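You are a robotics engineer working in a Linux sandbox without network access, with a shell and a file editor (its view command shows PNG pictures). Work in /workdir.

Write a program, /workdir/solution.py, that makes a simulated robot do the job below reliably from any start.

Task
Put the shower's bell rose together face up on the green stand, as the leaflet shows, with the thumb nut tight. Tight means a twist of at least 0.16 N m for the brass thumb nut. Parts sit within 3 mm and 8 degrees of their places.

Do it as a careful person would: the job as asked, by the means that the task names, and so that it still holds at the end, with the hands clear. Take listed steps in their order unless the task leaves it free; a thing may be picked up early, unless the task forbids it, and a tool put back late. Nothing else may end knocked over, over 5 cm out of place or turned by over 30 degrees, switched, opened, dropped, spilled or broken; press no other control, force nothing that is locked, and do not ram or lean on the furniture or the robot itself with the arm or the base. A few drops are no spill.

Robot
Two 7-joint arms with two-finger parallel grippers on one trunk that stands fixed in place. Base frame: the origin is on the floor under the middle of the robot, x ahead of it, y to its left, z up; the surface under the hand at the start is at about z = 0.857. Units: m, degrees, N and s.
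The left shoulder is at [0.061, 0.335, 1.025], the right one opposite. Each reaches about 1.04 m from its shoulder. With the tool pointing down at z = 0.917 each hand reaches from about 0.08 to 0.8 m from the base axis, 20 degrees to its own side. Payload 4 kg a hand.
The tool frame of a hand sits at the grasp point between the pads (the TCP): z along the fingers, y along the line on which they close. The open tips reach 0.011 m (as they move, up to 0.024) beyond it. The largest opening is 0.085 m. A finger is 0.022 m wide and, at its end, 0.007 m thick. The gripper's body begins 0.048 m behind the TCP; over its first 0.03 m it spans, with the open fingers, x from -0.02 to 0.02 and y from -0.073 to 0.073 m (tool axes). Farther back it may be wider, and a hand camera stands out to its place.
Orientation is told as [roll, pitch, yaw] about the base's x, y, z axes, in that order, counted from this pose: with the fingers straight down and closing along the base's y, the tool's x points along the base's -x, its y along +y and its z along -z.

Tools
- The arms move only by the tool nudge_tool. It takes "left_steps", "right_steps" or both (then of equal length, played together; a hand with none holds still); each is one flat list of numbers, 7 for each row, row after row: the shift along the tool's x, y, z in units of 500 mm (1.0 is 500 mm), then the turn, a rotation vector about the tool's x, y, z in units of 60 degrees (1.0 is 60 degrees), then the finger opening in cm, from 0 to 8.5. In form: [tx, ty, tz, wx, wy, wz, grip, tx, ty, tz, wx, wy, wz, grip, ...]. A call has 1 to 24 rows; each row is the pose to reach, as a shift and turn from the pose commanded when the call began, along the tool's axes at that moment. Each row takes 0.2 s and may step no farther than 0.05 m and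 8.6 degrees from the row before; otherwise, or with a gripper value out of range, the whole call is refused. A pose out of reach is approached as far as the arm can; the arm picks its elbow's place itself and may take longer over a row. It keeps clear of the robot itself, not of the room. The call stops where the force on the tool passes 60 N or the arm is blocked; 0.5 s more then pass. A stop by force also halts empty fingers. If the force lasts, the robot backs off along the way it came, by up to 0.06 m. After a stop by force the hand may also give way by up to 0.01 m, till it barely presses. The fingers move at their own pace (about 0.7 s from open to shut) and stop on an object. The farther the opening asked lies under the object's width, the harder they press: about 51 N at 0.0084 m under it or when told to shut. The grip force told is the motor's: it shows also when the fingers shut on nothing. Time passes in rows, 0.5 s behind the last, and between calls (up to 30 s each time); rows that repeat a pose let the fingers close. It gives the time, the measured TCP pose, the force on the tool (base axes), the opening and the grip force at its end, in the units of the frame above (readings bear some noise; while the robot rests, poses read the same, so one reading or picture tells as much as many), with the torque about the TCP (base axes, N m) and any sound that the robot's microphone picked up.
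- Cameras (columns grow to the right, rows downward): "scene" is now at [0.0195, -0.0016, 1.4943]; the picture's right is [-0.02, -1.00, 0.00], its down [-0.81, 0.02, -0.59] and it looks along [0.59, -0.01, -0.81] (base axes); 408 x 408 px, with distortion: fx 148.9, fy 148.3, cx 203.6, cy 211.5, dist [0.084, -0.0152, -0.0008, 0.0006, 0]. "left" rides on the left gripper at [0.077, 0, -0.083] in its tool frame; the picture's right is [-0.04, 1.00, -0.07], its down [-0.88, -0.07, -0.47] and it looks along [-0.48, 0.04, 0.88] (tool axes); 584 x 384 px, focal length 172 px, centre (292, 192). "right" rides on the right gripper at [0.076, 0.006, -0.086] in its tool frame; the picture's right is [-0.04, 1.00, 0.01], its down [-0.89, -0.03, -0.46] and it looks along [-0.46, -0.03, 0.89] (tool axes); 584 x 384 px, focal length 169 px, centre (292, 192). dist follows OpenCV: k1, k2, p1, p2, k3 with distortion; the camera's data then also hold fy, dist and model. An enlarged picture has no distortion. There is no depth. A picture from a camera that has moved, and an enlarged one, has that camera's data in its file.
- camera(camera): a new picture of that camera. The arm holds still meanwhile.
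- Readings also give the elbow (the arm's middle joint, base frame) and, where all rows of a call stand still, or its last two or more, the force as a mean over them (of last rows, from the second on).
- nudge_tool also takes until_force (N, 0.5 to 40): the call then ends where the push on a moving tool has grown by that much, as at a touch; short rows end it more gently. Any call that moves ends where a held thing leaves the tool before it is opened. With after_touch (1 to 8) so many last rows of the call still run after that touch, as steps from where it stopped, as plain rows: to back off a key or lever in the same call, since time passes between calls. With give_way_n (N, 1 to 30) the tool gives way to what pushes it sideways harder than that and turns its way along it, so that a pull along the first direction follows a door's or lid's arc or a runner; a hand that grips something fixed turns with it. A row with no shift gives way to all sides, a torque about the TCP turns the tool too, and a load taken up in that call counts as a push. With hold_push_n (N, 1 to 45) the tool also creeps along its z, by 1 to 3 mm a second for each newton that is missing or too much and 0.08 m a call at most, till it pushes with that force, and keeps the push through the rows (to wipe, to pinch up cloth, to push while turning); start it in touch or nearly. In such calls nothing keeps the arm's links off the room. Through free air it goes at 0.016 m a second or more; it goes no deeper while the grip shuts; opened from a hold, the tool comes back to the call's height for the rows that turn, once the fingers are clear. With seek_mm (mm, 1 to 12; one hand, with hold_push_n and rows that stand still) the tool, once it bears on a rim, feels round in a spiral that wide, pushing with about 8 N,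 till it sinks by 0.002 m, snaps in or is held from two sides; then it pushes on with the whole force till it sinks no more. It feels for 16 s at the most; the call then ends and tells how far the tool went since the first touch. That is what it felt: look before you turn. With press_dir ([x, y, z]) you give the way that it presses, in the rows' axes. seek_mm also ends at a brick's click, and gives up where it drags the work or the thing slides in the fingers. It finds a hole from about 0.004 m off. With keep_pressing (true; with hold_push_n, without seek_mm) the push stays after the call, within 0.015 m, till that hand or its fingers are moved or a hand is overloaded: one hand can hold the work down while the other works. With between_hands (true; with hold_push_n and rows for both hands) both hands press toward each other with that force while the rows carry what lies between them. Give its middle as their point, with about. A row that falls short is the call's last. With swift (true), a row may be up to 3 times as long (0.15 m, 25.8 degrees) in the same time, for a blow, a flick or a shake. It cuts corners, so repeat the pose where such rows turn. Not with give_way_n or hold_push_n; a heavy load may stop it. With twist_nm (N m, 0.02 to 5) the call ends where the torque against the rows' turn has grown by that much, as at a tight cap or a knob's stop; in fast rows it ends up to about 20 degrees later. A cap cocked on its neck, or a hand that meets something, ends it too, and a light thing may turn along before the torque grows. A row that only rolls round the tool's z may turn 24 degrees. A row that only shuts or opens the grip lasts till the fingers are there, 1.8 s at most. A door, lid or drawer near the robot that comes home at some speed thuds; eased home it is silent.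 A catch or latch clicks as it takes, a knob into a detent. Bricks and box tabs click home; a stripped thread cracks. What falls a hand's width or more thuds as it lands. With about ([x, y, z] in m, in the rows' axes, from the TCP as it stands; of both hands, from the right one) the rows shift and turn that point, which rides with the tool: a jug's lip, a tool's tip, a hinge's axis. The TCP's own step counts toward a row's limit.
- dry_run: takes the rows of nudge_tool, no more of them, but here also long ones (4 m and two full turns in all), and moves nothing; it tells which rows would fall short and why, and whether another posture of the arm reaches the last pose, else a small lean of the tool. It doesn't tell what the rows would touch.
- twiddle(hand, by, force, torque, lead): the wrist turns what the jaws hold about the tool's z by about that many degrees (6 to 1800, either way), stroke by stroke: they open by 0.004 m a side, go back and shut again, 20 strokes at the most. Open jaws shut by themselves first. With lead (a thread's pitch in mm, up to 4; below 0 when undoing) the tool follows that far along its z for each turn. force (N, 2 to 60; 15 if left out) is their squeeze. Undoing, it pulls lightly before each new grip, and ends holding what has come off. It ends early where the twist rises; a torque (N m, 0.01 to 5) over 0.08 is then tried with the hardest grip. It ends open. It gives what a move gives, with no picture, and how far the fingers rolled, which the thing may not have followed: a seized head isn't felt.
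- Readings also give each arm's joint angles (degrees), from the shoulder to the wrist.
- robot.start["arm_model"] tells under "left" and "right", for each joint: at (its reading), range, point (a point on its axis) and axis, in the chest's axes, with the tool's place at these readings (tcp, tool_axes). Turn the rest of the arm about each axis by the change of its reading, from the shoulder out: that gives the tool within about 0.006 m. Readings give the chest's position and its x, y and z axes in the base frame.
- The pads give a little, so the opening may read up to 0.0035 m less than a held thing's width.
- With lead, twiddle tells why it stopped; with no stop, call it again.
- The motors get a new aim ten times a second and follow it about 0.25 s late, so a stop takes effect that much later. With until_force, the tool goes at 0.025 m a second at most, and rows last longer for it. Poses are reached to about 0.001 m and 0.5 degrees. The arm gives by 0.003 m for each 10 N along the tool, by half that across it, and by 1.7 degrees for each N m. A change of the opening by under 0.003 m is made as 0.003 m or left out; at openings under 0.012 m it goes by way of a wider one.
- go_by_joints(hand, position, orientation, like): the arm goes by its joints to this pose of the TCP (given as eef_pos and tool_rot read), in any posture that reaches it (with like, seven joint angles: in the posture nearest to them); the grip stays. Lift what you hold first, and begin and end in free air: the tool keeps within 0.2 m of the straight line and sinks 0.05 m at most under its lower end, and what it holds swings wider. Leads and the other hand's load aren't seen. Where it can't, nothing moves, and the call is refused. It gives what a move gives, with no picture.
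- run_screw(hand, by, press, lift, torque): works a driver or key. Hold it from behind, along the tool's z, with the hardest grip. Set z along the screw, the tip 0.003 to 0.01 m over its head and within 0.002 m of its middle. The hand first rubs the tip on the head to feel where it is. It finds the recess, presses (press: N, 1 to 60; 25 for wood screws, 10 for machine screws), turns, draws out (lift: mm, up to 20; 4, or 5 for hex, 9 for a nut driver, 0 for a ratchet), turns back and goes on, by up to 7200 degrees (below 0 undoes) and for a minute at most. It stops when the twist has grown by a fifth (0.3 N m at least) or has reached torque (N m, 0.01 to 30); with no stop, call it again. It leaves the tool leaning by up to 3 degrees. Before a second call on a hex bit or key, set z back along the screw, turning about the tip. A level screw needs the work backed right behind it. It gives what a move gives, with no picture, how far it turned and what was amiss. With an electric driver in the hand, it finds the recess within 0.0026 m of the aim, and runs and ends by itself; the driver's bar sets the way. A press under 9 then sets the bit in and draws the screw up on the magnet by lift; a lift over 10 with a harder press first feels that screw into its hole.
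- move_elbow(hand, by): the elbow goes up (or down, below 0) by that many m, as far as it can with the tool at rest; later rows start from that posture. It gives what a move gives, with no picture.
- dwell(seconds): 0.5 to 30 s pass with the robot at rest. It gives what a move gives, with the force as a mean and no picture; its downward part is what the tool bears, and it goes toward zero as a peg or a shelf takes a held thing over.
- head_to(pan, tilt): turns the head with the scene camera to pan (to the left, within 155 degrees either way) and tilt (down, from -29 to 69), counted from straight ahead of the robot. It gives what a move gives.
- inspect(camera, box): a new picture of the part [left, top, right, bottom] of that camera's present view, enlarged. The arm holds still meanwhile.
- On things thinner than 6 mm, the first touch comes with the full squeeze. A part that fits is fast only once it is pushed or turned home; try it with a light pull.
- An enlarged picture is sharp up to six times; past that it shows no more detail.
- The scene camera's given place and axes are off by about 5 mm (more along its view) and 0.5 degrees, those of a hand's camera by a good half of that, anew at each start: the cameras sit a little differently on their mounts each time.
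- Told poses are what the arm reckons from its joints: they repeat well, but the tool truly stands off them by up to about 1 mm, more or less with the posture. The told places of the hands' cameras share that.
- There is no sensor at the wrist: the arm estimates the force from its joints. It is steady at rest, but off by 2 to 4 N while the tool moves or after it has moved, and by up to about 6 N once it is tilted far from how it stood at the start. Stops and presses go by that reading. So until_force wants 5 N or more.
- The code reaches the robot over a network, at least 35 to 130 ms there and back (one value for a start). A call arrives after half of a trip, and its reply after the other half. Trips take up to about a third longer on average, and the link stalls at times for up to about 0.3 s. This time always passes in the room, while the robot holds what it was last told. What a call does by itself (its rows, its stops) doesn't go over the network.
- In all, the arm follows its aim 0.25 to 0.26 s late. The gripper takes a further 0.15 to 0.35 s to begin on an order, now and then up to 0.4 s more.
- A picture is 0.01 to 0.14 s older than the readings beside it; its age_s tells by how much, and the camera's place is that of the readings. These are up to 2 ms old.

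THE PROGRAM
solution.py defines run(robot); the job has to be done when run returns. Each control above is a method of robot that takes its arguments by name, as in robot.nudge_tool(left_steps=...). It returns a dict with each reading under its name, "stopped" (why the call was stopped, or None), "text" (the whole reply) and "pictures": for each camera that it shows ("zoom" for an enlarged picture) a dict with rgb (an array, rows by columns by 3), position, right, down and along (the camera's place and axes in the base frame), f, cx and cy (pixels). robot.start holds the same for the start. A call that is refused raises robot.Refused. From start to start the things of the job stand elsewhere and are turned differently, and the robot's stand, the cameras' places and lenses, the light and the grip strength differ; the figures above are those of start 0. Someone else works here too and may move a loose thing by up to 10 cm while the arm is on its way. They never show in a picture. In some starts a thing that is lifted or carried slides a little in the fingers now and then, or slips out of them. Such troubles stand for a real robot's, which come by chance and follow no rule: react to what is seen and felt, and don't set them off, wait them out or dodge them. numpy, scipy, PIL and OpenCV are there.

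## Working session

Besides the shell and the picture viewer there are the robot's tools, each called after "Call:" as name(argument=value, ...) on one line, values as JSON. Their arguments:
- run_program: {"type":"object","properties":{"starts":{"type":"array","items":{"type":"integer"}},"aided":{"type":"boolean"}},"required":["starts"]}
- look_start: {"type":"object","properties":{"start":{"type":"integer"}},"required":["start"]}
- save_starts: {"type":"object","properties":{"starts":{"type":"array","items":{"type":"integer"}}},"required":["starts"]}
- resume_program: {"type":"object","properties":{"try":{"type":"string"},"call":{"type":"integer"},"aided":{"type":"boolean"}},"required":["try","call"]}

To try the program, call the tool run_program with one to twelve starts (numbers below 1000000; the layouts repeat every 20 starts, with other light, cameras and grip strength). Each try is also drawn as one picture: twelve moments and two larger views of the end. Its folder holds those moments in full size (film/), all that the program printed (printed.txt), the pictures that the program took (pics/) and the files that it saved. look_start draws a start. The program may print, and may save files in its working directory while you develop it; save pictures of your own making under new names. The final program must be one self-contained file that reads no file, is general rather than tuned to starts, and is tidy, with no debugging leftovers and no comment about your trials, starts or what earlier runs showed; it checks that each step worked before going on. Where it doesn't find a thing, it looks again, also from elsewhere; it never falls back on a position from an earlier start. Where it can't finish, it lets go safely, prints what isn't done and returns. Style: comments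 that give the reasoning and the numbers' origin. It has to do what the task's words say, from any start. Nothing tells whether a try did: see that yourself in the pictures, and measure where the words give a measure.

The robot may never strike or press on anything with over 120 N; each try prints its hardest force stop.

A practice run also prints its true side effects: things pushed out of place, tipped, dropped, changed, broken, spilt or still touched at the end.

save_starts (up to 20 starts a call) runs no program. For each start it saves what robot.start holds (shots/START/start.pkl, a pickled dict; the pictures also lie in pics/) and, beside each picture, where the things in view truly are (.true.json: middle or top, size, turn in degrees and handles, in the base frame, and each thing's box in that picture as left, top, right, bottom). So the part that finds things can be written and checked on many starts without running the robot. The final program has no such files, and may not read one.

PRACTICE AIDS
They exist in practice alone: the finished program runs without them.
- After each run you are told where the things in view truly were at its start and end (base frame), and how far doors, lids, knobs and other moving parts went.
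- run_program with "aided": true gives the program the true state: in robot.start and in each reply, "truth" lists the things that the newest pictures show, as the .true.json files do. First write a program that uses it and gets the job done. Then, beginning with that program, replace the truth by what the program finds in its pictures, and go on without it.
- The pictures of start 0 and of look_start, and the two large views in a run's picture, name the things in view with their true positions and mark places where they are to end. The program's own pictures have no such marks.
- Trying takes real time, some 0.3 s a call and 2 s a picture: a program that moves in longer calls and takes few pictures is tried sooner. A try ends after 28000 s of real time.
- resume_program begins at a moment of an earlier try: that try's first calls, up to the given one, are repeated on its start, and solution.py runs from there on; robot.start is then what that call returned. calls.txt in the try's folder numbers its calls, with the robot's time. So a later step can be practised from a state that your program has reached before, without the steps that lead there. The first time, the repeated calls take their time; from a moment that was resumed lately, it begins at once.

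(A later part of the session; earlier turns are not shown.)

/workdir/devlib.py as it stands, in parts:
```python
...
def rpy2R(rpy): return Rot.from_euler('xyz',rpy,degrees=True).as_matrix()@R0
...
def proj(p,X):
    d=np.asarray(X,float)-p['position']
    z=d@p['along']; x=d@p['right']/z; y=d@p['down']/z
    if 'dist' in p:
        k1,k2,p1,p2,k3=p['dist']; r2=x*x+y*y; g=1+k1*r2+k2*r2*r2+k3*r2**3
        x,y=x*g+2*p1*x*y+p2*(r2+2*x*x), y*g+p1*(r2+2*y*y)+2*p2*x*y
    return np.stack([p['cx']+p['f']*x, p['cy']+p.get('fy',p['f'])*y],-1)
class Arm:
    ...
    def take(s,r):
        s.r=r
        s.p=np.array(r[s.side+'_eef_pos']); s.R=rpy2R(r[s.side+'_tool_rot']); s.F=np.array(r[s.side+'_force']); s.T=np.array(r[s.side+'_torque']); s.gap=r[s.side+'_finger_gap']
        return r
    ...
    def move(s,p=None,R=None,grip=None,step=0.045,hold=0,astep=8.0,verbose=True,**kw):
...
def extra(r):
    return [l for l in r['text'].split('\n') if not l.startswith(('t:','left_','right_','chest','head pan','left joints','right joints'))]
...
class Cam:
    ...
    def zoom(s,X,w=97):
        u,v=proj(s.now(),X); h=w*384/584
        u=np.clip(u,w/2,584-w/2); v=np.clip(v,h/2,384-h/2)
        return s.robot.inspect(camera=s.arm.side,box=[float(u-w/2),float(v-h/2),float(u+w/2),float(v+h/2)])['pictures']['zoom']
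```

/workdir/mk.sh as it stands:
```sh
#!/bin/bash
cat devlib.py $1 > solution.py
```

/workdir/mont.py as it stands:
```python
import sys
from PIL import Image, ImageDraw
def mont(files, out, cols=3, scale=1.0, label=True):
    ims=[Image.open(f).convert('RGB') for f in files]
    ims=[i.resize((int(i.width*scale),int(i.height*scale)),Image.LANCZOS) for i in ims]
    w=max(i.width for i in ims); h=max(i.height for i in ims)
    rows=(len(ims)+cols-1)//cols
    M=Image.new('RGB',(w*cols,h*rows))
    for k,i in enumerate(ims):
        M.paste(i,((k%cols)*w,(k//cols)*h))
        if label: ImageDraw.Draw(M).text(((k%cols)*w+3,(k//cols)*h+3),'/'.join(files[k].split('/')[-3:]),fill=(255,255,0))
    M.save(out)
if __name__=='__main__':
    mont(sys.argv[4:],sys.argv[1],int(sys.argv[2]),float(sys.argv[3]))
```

View /tmp/m.png

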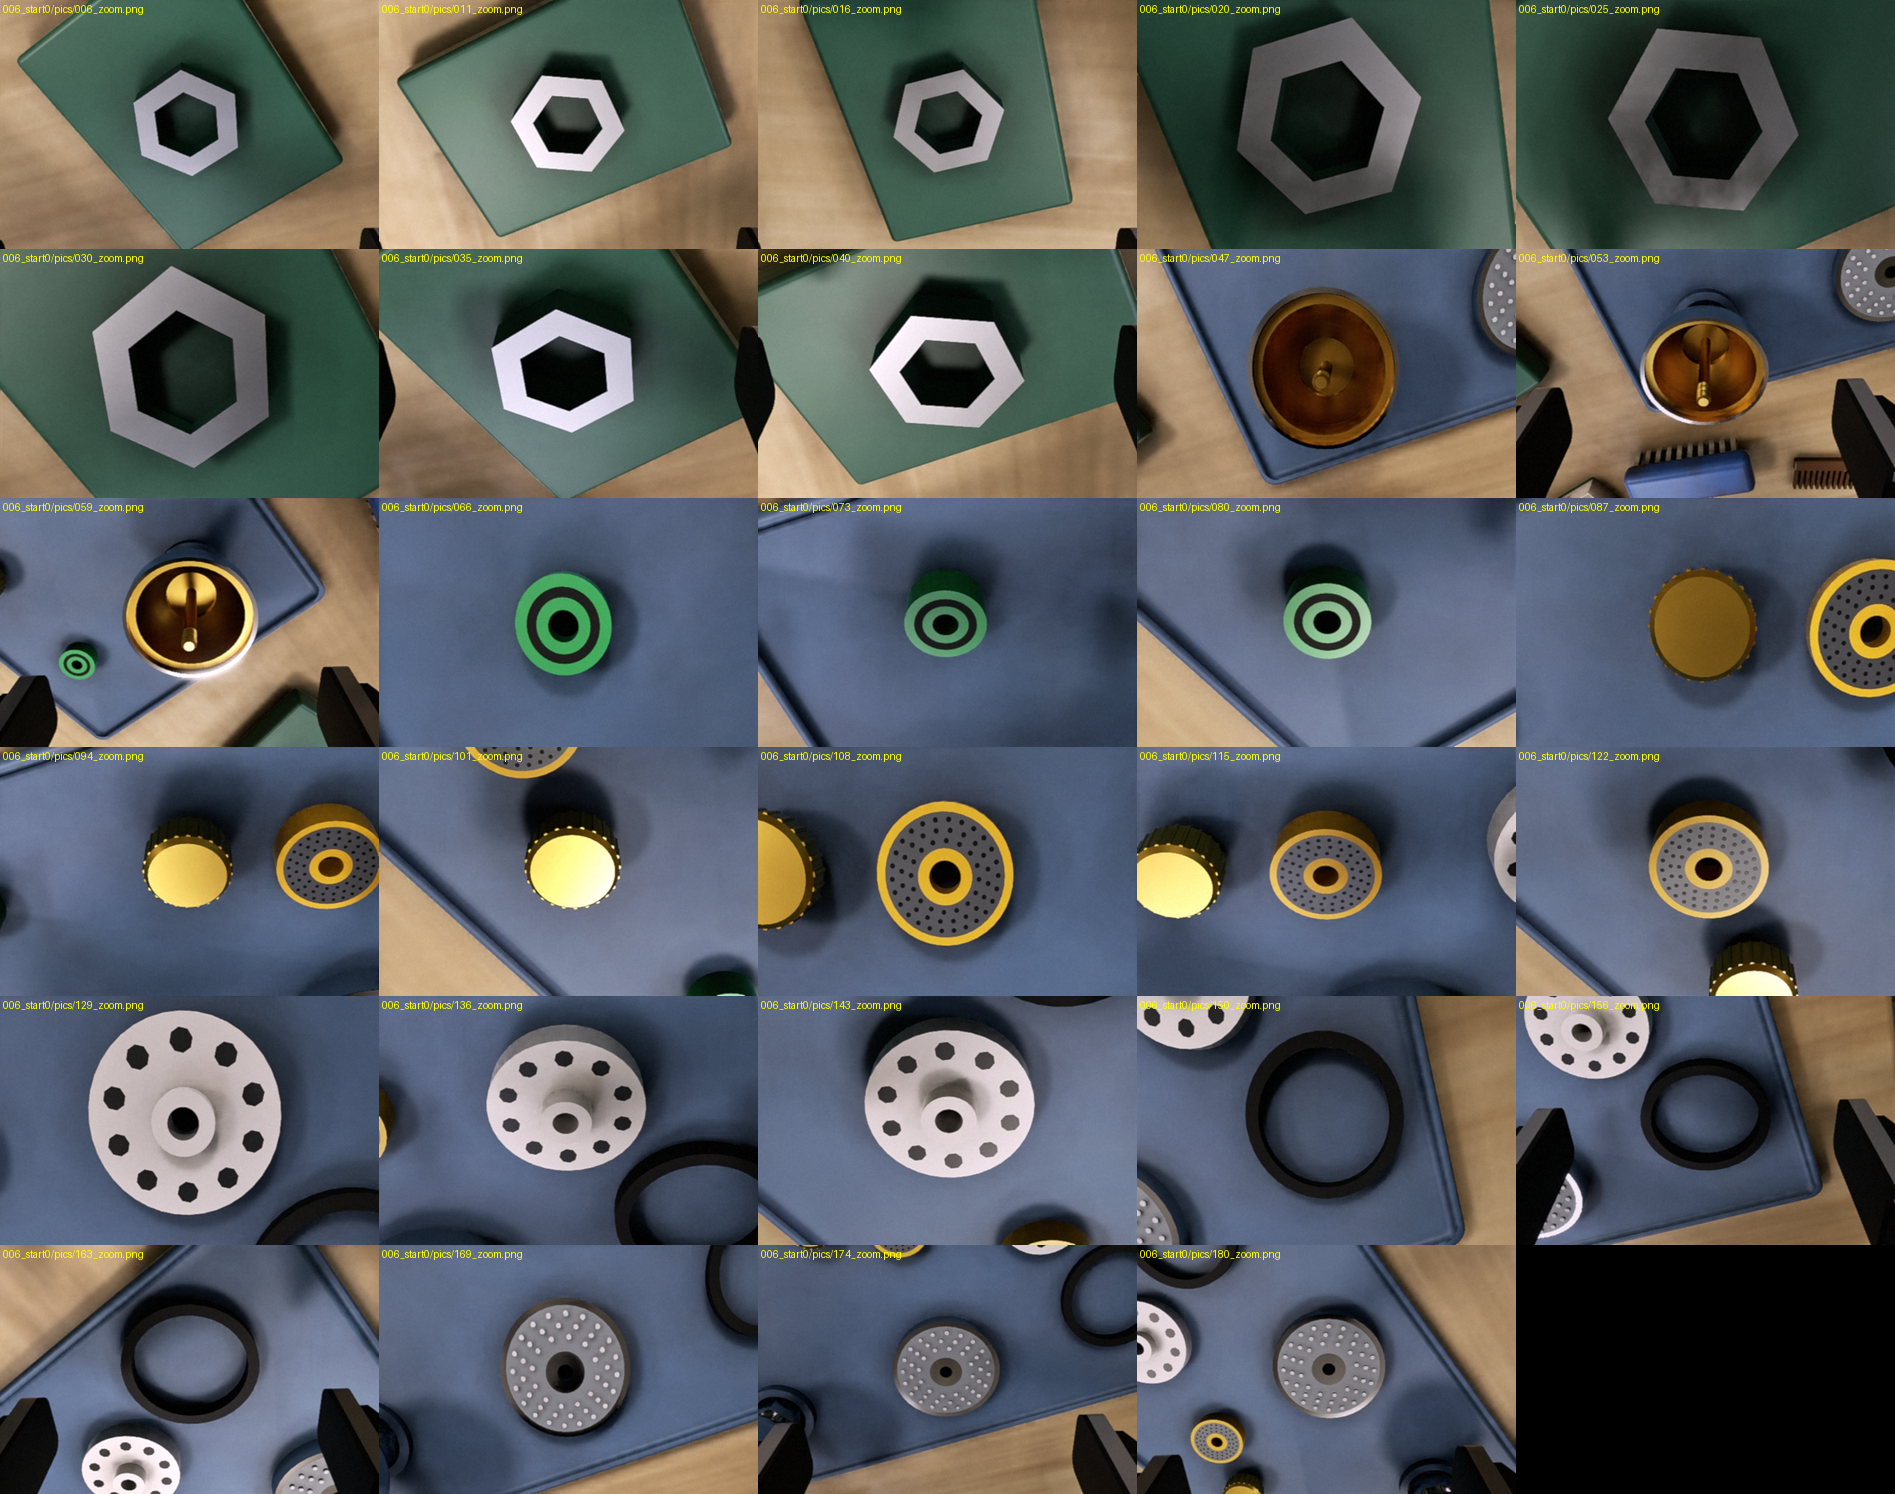

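```bash
cd /workdir; cat > vis0.py <<'EOF'
import numpy as np, cv2, pickle
from scipy.spatial.transform import Rotation as Rot
from scipy.optimize import least_squares
from scipy.ndimage import map_coordinates, gaussian_filter, gaussian_filter1d
from devlib import *
class View:
    def __init__(s,pic,p,R):
        s.rgb=pic['rgb']; s.f=pic['f']; s.c=np.array([pic['cx'],pic['cy']]); s.p=p; s.R=R
        s.pos0=np.array(pic['position']); A=np.stack([pic['right'],pic['down'],pic['along']],1); U,_,V=np.linalg.svd(A); s.A0=U@V
        s.cal(np.zeros(6))
    def cal(s,e):
        s.pos=s.pos0+s.R@e[:3]; s.A=s.R@Rot.from_rotvec(e[3:6]).as_matrix()@s.R.T@s.A0; return s
    def proj(s,X):
        d=(np.asarray(X)-s.pos)@s.A; return d[...,:2]/d[...,2:]*s.f+s.c-0.5
    def back(s,uv,z):
        d=np.concatenate([(uv+0.5-s.c)/s.f,np.ones(uv.shape[:-1]+(1,))],-1)@s.A.T
        return s.pos+d*((z-s.pos[2])/d[...,2])[...,None]
    def ortho(s,c,half,res):
        g=np.arange(-half,half+res/2,res); X=np.stack(np.broadcast_arrays(c[0]+g[:,None],c[1]+g[None,:],c[2]),-1)
        uv=s.proj(X).astype(np.float32); return cv2.remap(s.rgb,uv[...,0],uv[...,1],cv2.INTER_LINEAR)
    def edges(s,P,N,rng,pol=0):
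        a=s.proj(P); b=s.proj(P+N*1e-4); T=np.cross([0,0,1],N); t=s.proj(P+T*1e-4)-a; t/=np.linalg.norm(t,axis=1)[:,None]
        n=np.stack([t[:,1],-t[:,0]],1); k=((b-a)*n).sum(1); n*=np.sign(k)[:,None]; k=abs(k)/1e-4
        m=max(2,rng*k.mean()); d=np.arange(-m-3,m+3.01,0.25)
        uv=(a[:,None]+n[:,None]*d[None,:,None]).astype(np.float32)
        I=sum(cv2.remap(s.rgb.astype(np.float32),uv[...,0]+np.float32(o)*t[:,None,0].astype(np.float32),uv[...,1]+np.float32(o)*t[:,None,1].astype(np.float32),cv2.INTER_LINEAR) for o in (-1,0,1))/3
        G=gaussian_filter1d(I,3,axis=1,order=1)*4
        g=np.linalg.norm(G,axis=2) if pol==0 else pol*G.sum(2)/1.73
        g[:,abs(d)>m]=0; i=g.argmax(1).clip(1,len(d)-2); j=np.arange(len(i))
        l,c,r=g[j,i-1],g[j,i],g[j,i+1]; off=0.5*(l-r)/np.minimum(l-2*c+r,-1e-6)
        ok=(l>0)&(r>0)&(c>2)
        return (a+n*(d[i]+off*0.25)[:,None])[ok],ok,c[ok]
def hexpts(c,yaw,af):
    a=yaw+np.repeat(np.arange(6),10)*np.pi/3; N=np.stack([np.cos(a),np.sin(a),0*a],1); T=np.cross([0,0,1],N)
    return c+N*af/2+T*np.tile(np.linspace(-.23,.23,10),6)[:,None]*af,N
def circpts(c,r,n=72):
    a=np.arange(n)*2*np.pi/n; N=np.stack([np.cos(a),np.sin(a),0*a],1); return c+N*r,N
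EOF
cat > a1.py <<'EOF'
from vis0 import *
from PIL import Image
D=pickle.load(open('runs/006_start0/D.pkl','rb'))
V=[View(d['pic'],d['p'],d['R']) for d in D if d['name']=='stand']
S=np.array([0.469,-0.172,0.889])
Image.fromarray(np.concatenate([np.concatenate([v.ortho(S,0.03,0.0002) for v in V[i:i+4]],1) for i in (0,4)],0)).save('/tmp/m.png')
for v in V: print(v.R.T@(v.pos0-v.p), (v.R.T@v.A0)[:,2].round(4), v.f, v.c)
EOF
python3 a1.py
```

```text
[ 0.07614861  0.00662225 -0.08521211] [-0.4557 -0.0294  0.8896] 760.1 [301.  255.6]
[ 0.07587326  0.00673572 -0.08546771] [-0.4568 -0.0294  0.8891] 760.1 [297.8 254.7]
[ 0.07589875  0.00671416 -0.0851    ] [-0.457 -0.029  0.889] 760.3 [297.8 255.8]
[ 0.07621164  0.00666832 -0.0853    ] [-0.4571 -0.0291  0.8889] 760.1 [318.9 466.6]
[ 0.07577603  0.00678625 -0.08524436] [-0.4567 -0.0299  0.8891] 760.1 [326.1 459.9]
[ 0.07585504  0.00665494 -0.08546774] [-0.4548 -0.0292  0.8901] 760.1 [326.1 464.4]
[ 0.07582602  0.00706622 -0.08546779] [-0.4546 -0.0292  0.8902] 760.1 [301.4  24.3]
[ 0.07591193  0.00661846 -0.08541168] [-0.4571 -0.0291  0.8889] 760.1 [301.9  21.6]
```

View /tmp/m.png

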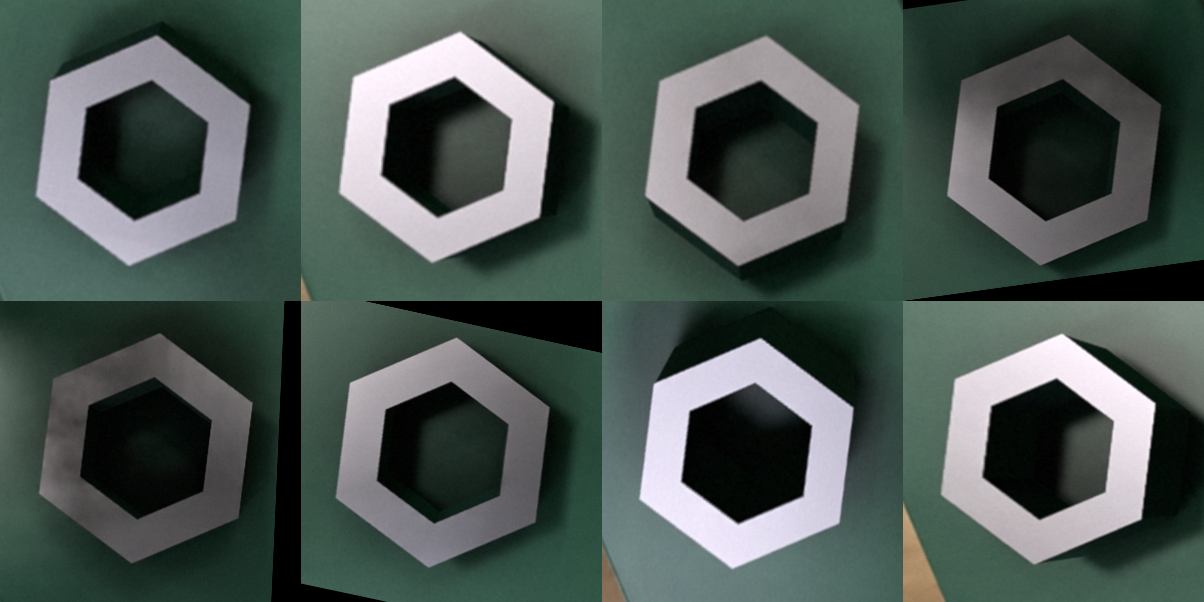

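```bash
cd /workdir; cat > a1.py <<'EOF'
from vis0 import *
from PIL import Image
np.set_printoptions(precision=3,suppress=True,linewidth=150)
D=pickle.load(open('runs/006_start0/D.pkl','rb'))
V=[View(d['pic'],d['p'],d['R']) for d in D if d['name']=='stand']
x=np.r_[469,-172,889,np.radians(-157+30),24.5,40.5,0,0,0,0,0]
def cal(x): return np.r_[x[6:8]/1000,0,x[8:11]/1000]
for rng in (0.002,0.001,0.0005):
    E=[]
    for v in V:
        v.cal(cal(x))
        for k,pol in ((4,1),(5,-1)):
            P,N=hexpts(x[:3]/1000,x[3],x[k]/1000); uv,ok,g=v.edges(P,N,rng,pol); E.append((v,k,uv,np.repeat(np.arange(6),10)[ok]))
    def res(x,split=False):
        o=[]
        for v,k,uv,i in E:
            v.cal(cal(x)); X=v.back(uv,x[2]/1000)*1000-x[:3]; a=x[3]+i*np.pi/3
            o.append(X[:,0]*np.cos(a)+X[:,1]*np.sin(a)-x[k]/2)
        return o if split else np.concatenate(o)
    x=least_squares(res,x,loss='soft_l1',f_scale=0.1).x
    print(x,np.degrees(x[3]),np.std(res(x)))
for (v,k,uv,i),r in zip(E,res(x,True)):
    a=x[3]+i*np.pi/3; s=np.linalg.lstsq(np.stack([np.cos(a),np.sin(a),a*0+1],1),r,rcond=None); print(k,s[0],np.sqrt(s[1]/len(r)))
c=cal(x); np.save('cal0.npy',c)
# radial profiles
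import matplotlib; matplotlib.use('Agg')
EOF
python3 a1.py
```

```text
[ 469.1   -172.307  889.556   -2.223   24.778   40.39     0.108    0.097   -2.684   -1.765    4.239] -127.34723908815367 1.0104893370143215
[ 469.076 -172.264  889.465   -2.223   24.791   40.506   -0.04     0.218   -1.684   -0.869    4.175] -127.38142769737382 0.5684495164846397
[ 469.033 -172.253  889.333   -2.223   24.813   40.507    0.054    0.348   -0.622   -1.36     3.745] -127.36624336464054 0.24660045689938867
4 [ 0.145 -0.066  0.019] [0.35]
5 [-0.161 -0.073  0.007] [0.336]
4 [-0.084 -0.115  0.011] [0.168]
5 [0.244 0.11  0.069] [0.133]
4 [ 0.011  0.036 -0.043] [0.018]
5 [ 0.005  0.01  -0.007] [0.026]
4 [-0.087  0.037  0.042] [0.099]
5 [-0.052  0.098 -0.033] [0.108]
4 [ 0.134  0.001 -0.007] [0.238]
5 [0.233 0.039 0.107] [0.291]
4 [-0.031 -0.091 -0.066] [0.31]
5 [-0.158 -0.003 -0.024] [0.141]
4 [ 0.11  -0.069  0.04 ] [0.206]
5 [-0.11   0.234 -0.04 ] [0.166]
4 [-0.026 -0.11   0.031] [0.077]
5 [ 0.175  0.18  -0.015] [0.177]Traceback (most recent call last):
  File "/workdir/a1.py", line 26, in <module>
    import matplotlib; matplotlib.use('Agg')
    ^^^^^^^^^^^^^^^^^
ModuleNotFoundError: No module named 'matplotlib'
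```

```bash
cd /workdir; sed -i 's/-157+30/-157/; /matplotlib/d' a1.py; python3 a1.py
```

```text
[ 469.198 -172.763  889.405   -2.745   24.664   40.228    0.363    0.681   -2.357   -2.44     4.772] -157.28100104835642 0.10096960240260056
[ 469.2   -172.764  889.395   -2.745   24.667   40.231    0.36     0.681   -2.366   -2.401    4.784] -157.28366857801498 0.10102459933986457
[ 469.2   -172.764  889.395   -2.745   24.668   40.231    0.36     0.681   -2.363   -2.4      4.783] -157.28481870142207 0.10104466205999416
4 [-0.104  0.05  -0.053] [0.028]
5 [-0.099  0.037  0.011] [0.023]
4 [-0.051 -0.176 -0.036] [0.028]
5 [-0.07  -0.201  0.092] [0.029]
4 [ 0.05   0.002 -0.038] [0.02]
5 [ 0.05  -0.02   0.017] [0.016]
4 [0.045 0.06  0.052] [0.014]
5 [ 0.046  0.039 -0.026] [0.013]
4 [ 0.089 -0.017  0.034] [0.016]
5 [ 0.097 -0.019 -0.067] [0.019]
4 [ 0.048 -0.045  0.023] [0.017]
5 [ 0.052 -0.055 -0.058] [0.013]
4 [ 0.038  0.15  -0.034] [0.028]
5 [0.024 0.136 0.024] [0.031]
4 [-0.145 -0.018  0.017] [0.029]
5 [-0.165 -0.016  0.079] [0.036]
```

```bash
cd /workdir; cat > a2.py <<'EOF'
from vis0 import *
from PIL import Image
np.set_printoptions(precision=2,suppress=True,linewidth=150)
D=pickle.load(open('runs/006_start0/D.pkl','rb')); c=np.load('cal0.npy')
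def fit(V,x,pol,rngs=(0.0012,0.0006,0.0004)):
    x=np.array(x,float)
    for rng in rngs:
        E=[]
        for v in V:
            P,N=circpts(x[:3]/1000,x[3]/1000); uv,ok,g=v.edges(P,N,rng,pol); E.append((v,uv))
        def res(x): return np.concatenate([np.linalg.norm(v.back(uv,x[2]/1000)[:,:2]*1000-x[:2],axis=1)-x[3] for v,uv in E])
        x=least_squares(res,x,loss='cauchy',f_scale=0.1).x
    return x,np.median(abs(res(x))),len(res(x))
G={'limiter':((401.2,-12.3,873.3),[(3.4,1,0),(5.5,-1,0),(7.5,1,0),(10,0,0)]),
'screen':((401.2,98,872.3),[(3.4,1,0),(5.7,-1,0),(12.3,1,0),(14.5,-1,0)]),
'disc':((408.2,165,878.3),[(3.4,1,0),(7,0,0),(21,-1,-6)]),
'gasket':((460,196.5,870.3),[(22,-1,0),(26.5,1,0)]),
'plate':((481,103,872),[(3.4,1,0),(9,1,0),(26.5,-1,0),(29,0,0)]),
'nut':((391,60,878.6),[(11,-1,0)]),
'bell':((492,-1.5,924),[(29,0,0),(27,0,0),(24,0,-4),(2.3,-1,19.3),(10,-1,-30)])}
rows=[]
for n,(p,cs) in G.items():
    V=[View(d['pic'],d['p'],d['R']).cal(c) for d in D if d['name']==n]
    if n=='limiter': V=V[1:]+V[1:2]
    for r,pol,dz in cs:
        x,m,k=fit(V,[p[0],p[1],p[2]+dz,r],pol); print(n,r,x,'h',round(x[2]-863.3,2),round(m,3),k)
    if n in('bell','plate'): rows.append(np.concatenate([v.ortho(np.array(p)/1000,0.036,0.00012) for v in V],1))
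Image.fromarray(np.concatenate(rows,0)).save('/tmp/m.png')
EOF
python3 a2.py
```

```text
limiter 3.4 [401.42 -11.26 873.45   3.44] h 10.15 0.013 216
limiter 5.5 [401.42 -11.27 873.54   6.18] h 10.24 0.019 216
limiter 7.5 [401.41 -11.26 873.55   8.39] h 10.25 0.026 216
limiter 10 [400.98 -12.62 873.54   9.7 ] h 10.24 0.083 120
screen 3.4 [402.28  98.69 872.75   3.44] h 9.45 0.035 188
screen 5.7 [402.28  98.69 872.71   5.97] h 9.41 0.041 193
screen 12.3 [401.81  98.39 872.92  12.58] h 9.62 0.103 149
screen 14.5 [402.27  98.7  872.68  15.02] h 9.38 0.045 202
disc 3.4 [408.56 165.4  878.5    3.45] h 15.2 0.022 216
disc 7 [408.56 165.42 878.43   7.03] h 15.13 0.033 182
disc 21 [408.58 165.42 872.33  22.04] h 9.03 0.031 216
gasket 22 [459.95 197.59 868.97  21.67] h 5.67 0.068 109
gasket 26.5 [460.42 197.15 870.4   26.87] h 7.1 0.045 158
plate 3.4 [482.18 103.24 872.56   3.41] h 9.26 0.095 202
plate 9 [482.2  103.2  872.74   8.82] h 9.44 0.057 216
plate 26.5 [482.25 103.21 872.67  26.81] h 9.37 0.056 191
plate 29 [480.85 102.86 872.62  28.13] h 9.32 0.158 148
nut 11 [392.15  60.5  878.97  10.56] h 15.67 0.035 213
bell 29 [492.65  -1.49 923.54  29.4 ] h 60.24 0.087 213
bell 27 [492.67  -1.38 923.23  27.63] h 59.93 0.062 207
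bell 24 [492.67  -1.43 919.55  24.24] h 56.25 0.066 214
bell 2.3 [492.58  -1.38 943.44   2.1 ] h 80.14 0.063 216
bell 10 [492.16  -1.29 892.51  10.18] h 29.21 0.271 109
```

View /tmp/m.png

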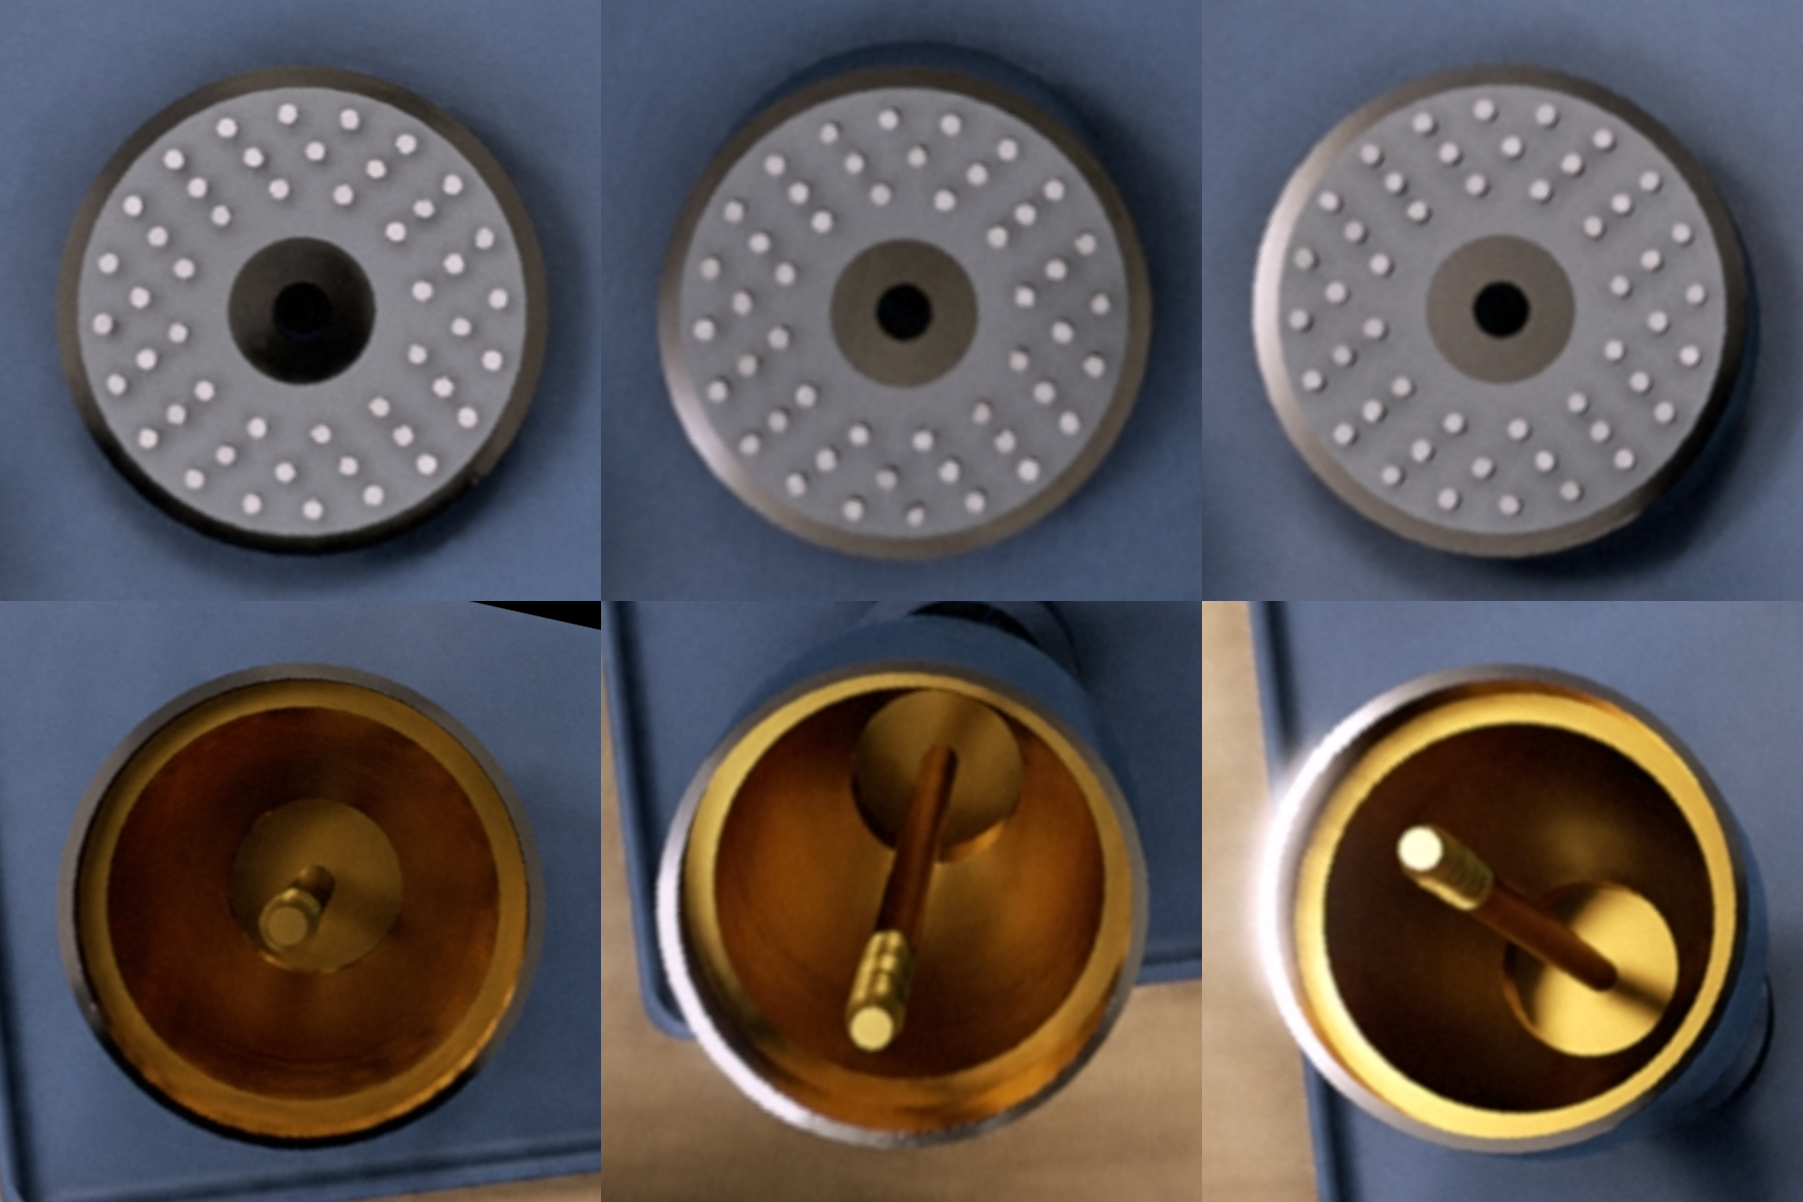

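```bash
cd /workdir; cat > e4.py <<'EOF'
np.set_printoptions(precision=4,suppress=True)
def run(robot):
    L=Arm(robot,'left'); A=Arm(robot,'right'); C=Cam(robot,A)
    L.move([0.36,0.40,1.18],rpy2R([0,0,30]))
    D=[]
    def rec(name,X,w=97):
        p=C.zoom(X,w); D.append(dict(name=name,pic=p,p=A.p.copy(),R=A.R.copy(),q=A.r['right_joint angles']))
    R=rpy2R([0,0,-90])
    g=np.array([0.469,-0.172,0.99])
    A.move(g,R,hold=2)
    for k in range(6):
        for i in range(3):
            A.move(A.cp+(g-A.p),A.cR@A.R.T@R,hold=1,verbose=False); print('  corr',((A.p-g)*1000).round(1),A.r['right_tool_rot'],A.r['t'])
        g=g-[0,0,0.006]; A.move(A.cp-[0,0,0.006],step=0.002,hold=1,verbose=False); print('down',((A.p-g)*1000).round(1),A.r['right_tool_rot'])
    A.move([0.4,-0.1,1.0],R)
    for gap in (8.5,6.5,5.8,4.4,3.0,2.1,1.2,0.5):
        A.move([0.35,-0.11,0.89],R,grip=gap,hold=4)
        r=A.move([0.35,-0.11,0.86],step=0.002,until_force=6)
        A.take(robot.dwell(seconds=0.5)); print('   GAP',gap,A.gap,A.p,A.F)
    A.move([0.35,-0.11,1.02],R,grip=8.5)
    B=np.array([0.4926,-0.0014,0.875])
    for yaw,pitch,dist,h in ((0,-30,0.16,0.07),(-45,-30,0.16,0.07),(-45,-20,0.16,0.10),(20,-35,0.15,0.06)):
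        R=rpy2R([0,pitch,yaw]); d=np.array([np.cos(np.radians(yaw)),np.sin(np.radians(yaw)),0])
        cam=B-d*dist+[0,0,h+0.02]; p=cam-R@C.t
        A.move([A.cp[0],A.cp[1],1.02]); A.move([p[0],p[1],1.02],R); A.move(p,hold=2); rec('foot',B)
    pickle.dump(D,open('D.pkl','wb'))
EOF
./mk.sh e4.py
```

```text
(no output)
```

Call:
run_program(starts=[0], aided=true)

```text
start 0: the program ran to its end; ended at 95 s after 68 calls; force stops 0; side effects: none; picture: runs/007_start0/film.png
truly, at the start (base frame, m): green holding stand middle [0.469, -0.172, 0.873], turned -157.0 degrees; chrome bell middle [0.492, -0.001, 0.903], turned 131.0 degrees; green flow limiter middle [0.401, -0.011, 0.868], turned -156.0 degrees; yellow grit screen middle [0.401, 0.099, 0.867], turned 52.0 degrees; white spreader disc middle [0.408, 0.166, 0.87], turned -47.0 degrees; black rubber gasket middle [0.46, 0.197, 0.866], turned 100.0 degrees; grey nozzle plate middle [0.481, 0.104, 0.867], turned 40.0 degrees; brass thumb nut middle [0.391, 0.061, 0.871], turned 31.0 degrees; blue parts board middle [0.442, 0.084, 0.863], turned -83.0 degrees; comb middle [0.65, 0.108, 0.86], turned -102.0 degrees; empty bulb box middle [0.675, 0.253, 0.935], turned -94.0 degrees; nail brush middle [0.604, -0.037, 0.872], turned 90.0 degrees; mini shower gel bottle flip top middle [0.619, -0.208, 0.931], turned to -0.0 degrees (shut 0.0, open 150.0); mini shower gel bottle flip top middle [0.62, -0.257, 0.931], turned to -0.0 degrees (shut 0.0, open 150.0); empty soap pack middle [0.642, -0.133, 0.878], turned -65.0 degrees; mini shower gel bottle flip top middle [0.626, -0.307, 0.931], turned to -0.0 degrees (shut 0.0, open 150.0)
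truly, at the end (base frame, m): green holding stand middle [0.469, -0.172, 0.873], turned -157.0 degrees; chrome bell middle [0.492, -0.001, 0.903], turned 131.0 degrees; green flow limiter middle [0.401, -0.011, 0.868], turned -156.0 degrees; yellow grit screen middle [0.401, 0.099, 0.867], turned 52.0 degrees; white spreader disc middle [0.408, 0.166, 0.87], turned -47.0 degrees; black rubber gasket middle [0.46, 0.197, 0.866], turned 100.0 degrees; grey nozzle plate middle [0.481, 0.104, 0.867], turned 40.0 degrees; brass thumb nut middle [0.391, 0.061, 0.871], turned 31.0 degrees; blue parts board middle [0.442, 0.084, 0.863], turned -83.0 degrees; nail brush middle [0.604, -0.037, 0.872], turned 90.0 degrees; empty soap pack middle [0.642, -0.133, 0.878], turned -65.0 degrees; comb middle [0.65, 0.108, 0.86], turned -102.0 degrees; mini shower gel bottle flip top middle [0.619, -0.208, 0.931], turned to -0.0 degrees (shut 0.0, open 150.0); mini shower gel bottle middle [0.619, -0.208, 0.891], turned -85.0 degrees; left top bench drawer middle [0.533, -0.013, 0.685], slid to 0.0 (shut 0.0, open 0.4); mini shower gel bottle flip top middle [0.62, -0.257, 0.931], turned to -0.0 degrees (shut 0.0, open 150.0)
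truly, parts that move: mini shower gel bottle flip top turns from 0 (shut) to 150 (open) degrees: -0 at the start, -0 to -0 on the way, -0 at the end; mini shower gel bottle flip top turns from 0 (shut) to 150 (open) degrees: -0 at the start, -0 to -0 on the way, -0 at the end; mini shower gel bottle flip top turns from 0 (shut) to 150 (open) degrees: -0 at the start, -0 to -0 on the way, -0 at the end; left top bench drawer slides from 0 (shut) to 400 (open) mm: 0 at the start, 0 to 0 on the way, 0 at the end; mini shower gel bottle flip top turns from 0 (shut) to 150 (open) degrees: -0 at the start, -0 to -0 on the way, -0 at the end
0.0] F [-1.2  0.4  2.4] T [-0.08 -0.18  0.11] gap 0.0044 0.0 stop stopped in row 6 (right hand): the force on the tool changed by as much as was asked; the commanded pose now lies on the row's line, as far along as the tool got ["stopped in row 6 (right hand): the force on the tool changed by as much as was asked; the commanded pose now lies on the row's line, as far along as the tool got"]
   GAP 0.5 0.0044 [ 0.3501 -0.1098  0.8813] [-1.3  0.3  2.4]
right t 76.1 cmd [ 0.35 -0.11  1.02] at [ 0.3505 -0.1103  1.0203] [-0.2, -0.2, -90.1] F [-0.2  0.6  0.5] T [-0.04 -0.03 -0.1 ] gap 0.0852 0.0 stop None []
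right t 76.9 cmd [ 0.35 -0.11  1.02] at [ 0.3504 -0.1103  1.02  ] [-0.2, -0.2, -90.1] F [-0.2  0.6  0.5] T [-0.06 -0.02 -0.12] gap 0.0852 0.1 stop None []
right t 79.8 cmd [ 0.4412 -0.0083  1.02  ] at [ 0.4413 -0.0085  1.0199] [-0.4, -29.8, 0.3] F [-1.9  1.1  0.4] T [-0.57 -0.17 -0.14] gap 0.0852 0.1 stop None []
right t 81.4 cmd [ 0.4412 -0.0083  0.929 ] at [ 0.4414 -0.0089  0.9286] [-0.3, -29.8, 0.1] F [-1.8  2.4  0.1] T [-0.46 -0.12 -0.17] gap 0.0852 0.0 stop None []
right t 82.7 cmd [ 0.4412 -0.0083  1.02  ] at [ 0.4414 -0.009   1.0203] [-0.3, -29.8, 0.1] F [-1.   1.9 -1.1] T [-0.44  0.01 -0.46] gap 0.0852 0.1 stop None []
right t 84.4 cmd [0.4514 0.0301 1.02  ] at [0.4516 0.0304 1.0194] [-0.1, -30.0, -44.9] F [-1.9  2.7  1.3] T [-0.63 -0.26  0.  ] gap 0.0852 0.0 stop None []
right t 86.0 cmd [0.4514 0.0301 0.929 ] at [0.452  0.03   0.9288] [-0.1, -30.0, -44.9] F [-2.1  3.1  1.1] T [-0.42 -0.16 -0.11] gap 0.0852 0.1 stop None []
right t 87.2 cmd [0.4514 0.0301 1.02  ] at [0.452  0.0302 1.0201] [-0.1, -29.8, -44.9] F [-2.4  1.2  0.2] T [-0.17 -0.15  0.1 ] gap 0.0852 0.0 stop None []
right t 88.3 cmd [0.4458 0.0357 1.02  ] at [0.4462 0.036  1.0201] [0.2, -20.1, -45.3] F [-1.8  0.5  1.2] T [-0.04 -0.17  0.1 ] gap 0.0852 0.1 stop None []
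right t 89.7 cmd [0.4458 0.0357 0.9406] at [0.4464 0.035  0.9398] [0.1, -20.1, -45.3] F [-1.6  0.8  0.6] T [-0.04 -0.1   0.15] gap 0.0852 0.2 stop None []
right t 90.9 cmd [0.4458 0.0357 1.02  ] at [0.4466 0.0356 1.0199] [-0.2, -20.0, -45.1] F [-0.9  1.6  0.6] T [-0.38  0.    0.06] gap 0.0852 0.1 stop None []
right t 93.2 cmd [ 0.4586 -0.0211  1.02  ] at [ 0.4588 -0.0211  1.0198] [0.0, -34.9, 19.8] F [-3.   1.8  0.1] T [-0.3  -0.26 -0.58] gap 0.0852 0.0 stop None []
right t 94.8 cmd [ 0.4586 -0.0211  0.9286] at [ 0.4591 -0.0215  0.9283] [-0.1, -34.9, 19.9] F [-1.5  0.7  0.4] T [-0.23 -0.27 -0.2 ] gap 0.0852 0.1 stop None []
```

```bash
cd /workdir; grep -E 'corr|^down|GAP' runs/007_start0/printed.txt; python3 mont.py /tmp/m.png 2 1 runs/007_start0/pics/*_zoom.png
```

```text
  corr [0.2 0.8 0.1] [0.0, 0.1, -90.3] 7.0
  corr [-0.8 -0.2  0.1] [0.0, 0.1, -89.8] 8.0
  corr [0.2 0.1 0.2] [0.0, -0.4, -89.8] 9.0
down [ 0.2 -0.1  0.3] [-0.1, -0.4, -89.8]
  corr [ 0.3  0.1 -0.1] [0.0, 0.1, -90.3] 11.5
  corr [ 0.3  0.1 -0.1] [0.0, 0.1, -89.8] 12.4
  corr [-0.2  0.3 -0.2] [0.5, 0.1, -90.3] 13.4
down [ 0.1 -0.3  0. ] [0.3, 0.1, -90.2]
  corr [-0.9 -0.2 -0.3] [-0.2, -0.4, -90.2] 15.9
  corr [0.1 0.9 0.4] [0.3, 0.1, -89.7] 16.9
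  corr [-0.2 -1.  -0.1] [-0.2, 0.1, -90.2] 17.9
down [-0.1 -0.8  0.5] [-0.2, 0.1, -90.2]
  corr [ 0.3  0.1 -1. ] [-0.1, 0.1, -89.7] 20.4
  corr [0.3 0.3 0.2] [-0.1, 0.1, -90.2] 21.4
  corr [ 0.2 -0.6 -0.1] [0.4, -0.4, -90.2] 22.3
down [ 0.1 -0.4 -0.3] [0.3, -0.4, -90.2]
  corr [-0.1  0.7  0.8] [-0.1, 0.1, -89.7] 24.9
  corr [-0.1 -0.4  0.1] [-0.2, 0.1, -90.2] 25.8
  corr [ 0.1  0.  -0.4] [0.1, 0.0, -89.8] 26.8
down [-0.4  0.3 -0.4] [0.1, 0.0, -89.9]
  corr [ 0.7 -0.6 -0.6] [0.1, 0.0, -89.9] 29.3
  corr [0.  0.4 0.6] [0.1, 0.0, -89.8] 30.3
  corr [-0.2 -0.7  0.5] [0.1, 0.0, -90.4] 31.2
down [-0.5 -0.6  0.1] [0.1, 0.0, -90.4]
   GAP 8.5 0.0852 [ 0.3505 -0.1097  0.868 ] [-0.9 -0.1  1. ]
   GAP 6.5 0.0652 [ 0.3498 -0.1108  0.8748] [-1.  1.  1.]
   GAP 5.8 0.0584 [ 0.3503 -0.1095  0.8765] [-2.6 -0.1  0.6]
   GAP 4.4 0.0444 [ 0.3498 -0.1097  0.8789] [-1.5 -0.1  1.2]
   GAP 3.0 0.0304 [ 0.3498 -0.1103  0.8807] [-0.3 -0.4  0.9]
   GAP 2.1 0.0212 [ 0.3502 -0.1099  0.8811] [-0.9  0.7  0.2]
   GAP 1.2 0.0124 [ 0.3498 -0.11    0.8813] [-1.  -0.5  2. ]
   GAP 0.5 0.0044 [ 0.3501 -0.1098  0.8813] [-1.3  0.3  2.4]
```

View /tmp/m.png

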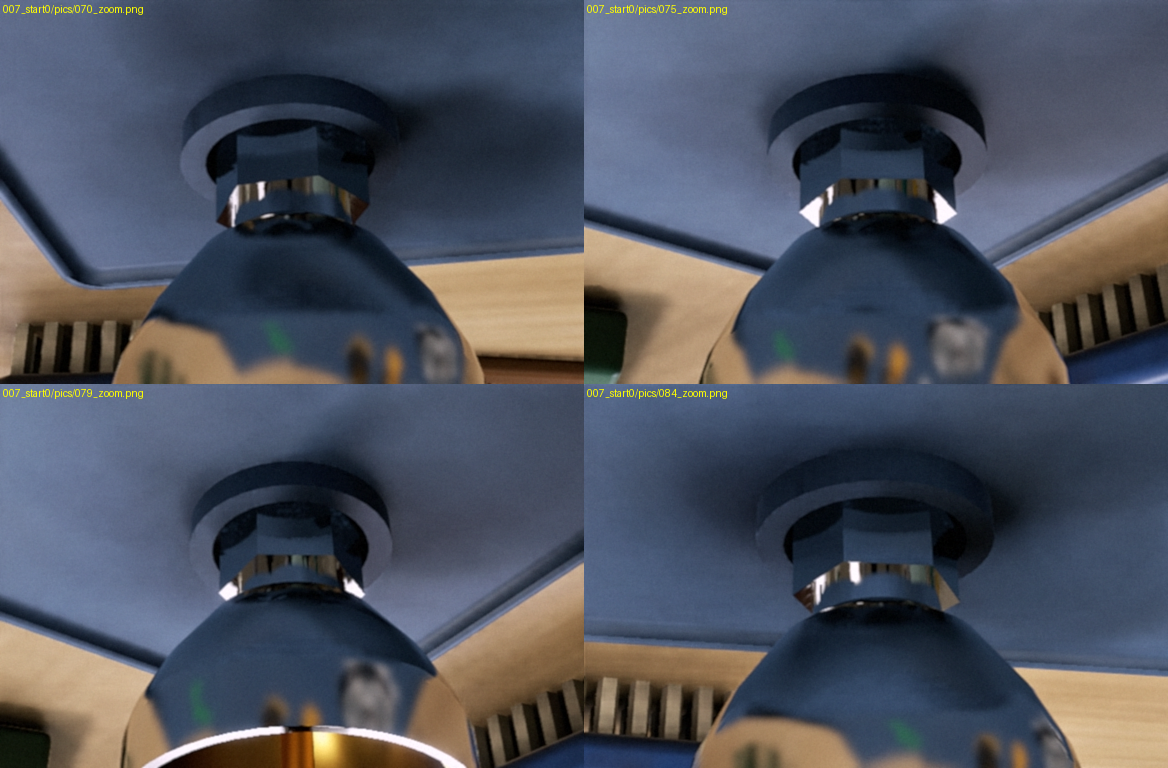

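```bash
cd /workdir; cat > e5.py <<'EOF'
np.set_printoptions(precision=2,suppress=True)
def run(robot):
    L=Arm(robot,'left'); A=Arm(robot,'right')
    R=rpy2R([0,0,-90])
    A.move([0.469,-0.172,1.0],R,hold=4)
    def go(rows,tag):
        p0,R0_=A.p.copy(),A.R.copy()
        st=[]
        for r in rows+[rows[-1]]*2: st+=[v/500 for v in r[:3]]+[v/60 for v in r[3:]]+[8.5]
        r=A.take(robot.nudge_tool(right_steps=st))
        print(tag,rows,'->',R0_.T@(A.p-p0)*1000,Rot.from_matrix(R0_.T@A.R).as_rotvec(degrees=True),extra(r))
    for v in (0.1,0.2,0.3,0.5,0.7,1.3,-0.1,-0.2,-0.3,-0.5,-0.7,-1.3): go([[v,0,0,0,0,0]],'x')
    for v in (0.2,0.3,0.5,-0.2,-0.3,-0.5): go([[0,v,0,0,0,0]],'y')
    for v in (0.2,0.3,0.5,-0.2,-0.3,-0.5): go([[v,0,3,0,0,0]],'xz')
    for v in (0.2,0.3,0.5,-0.2,-0.3,-0.5): go([[2,2,-2,0,0,0],[v,0,0,0,0,0]],'outback')
    for v in (0.05,0.1,0.2,0.3,0.7,-0.05,-0.1,-0.2,-0.3,-0.7): go([[0,0,0,v,0,0]],'rx')
    for v in (0.1,0.2,-0.1,-0.2): go([[0,0,0,v,0,2]],'rxz')
    for v in (0.1,0.2,-0.1,-0.2): go([[0,0,-3,v,0,0]],'rx+z')
    for v in (0.1,0.2,-0.1,-0.2): go([[0,0,0,1,1,1],[0,0,0,v,0,0]],'routback')
EOF
./mk.sh e5.py
```

```text
(no output)
```

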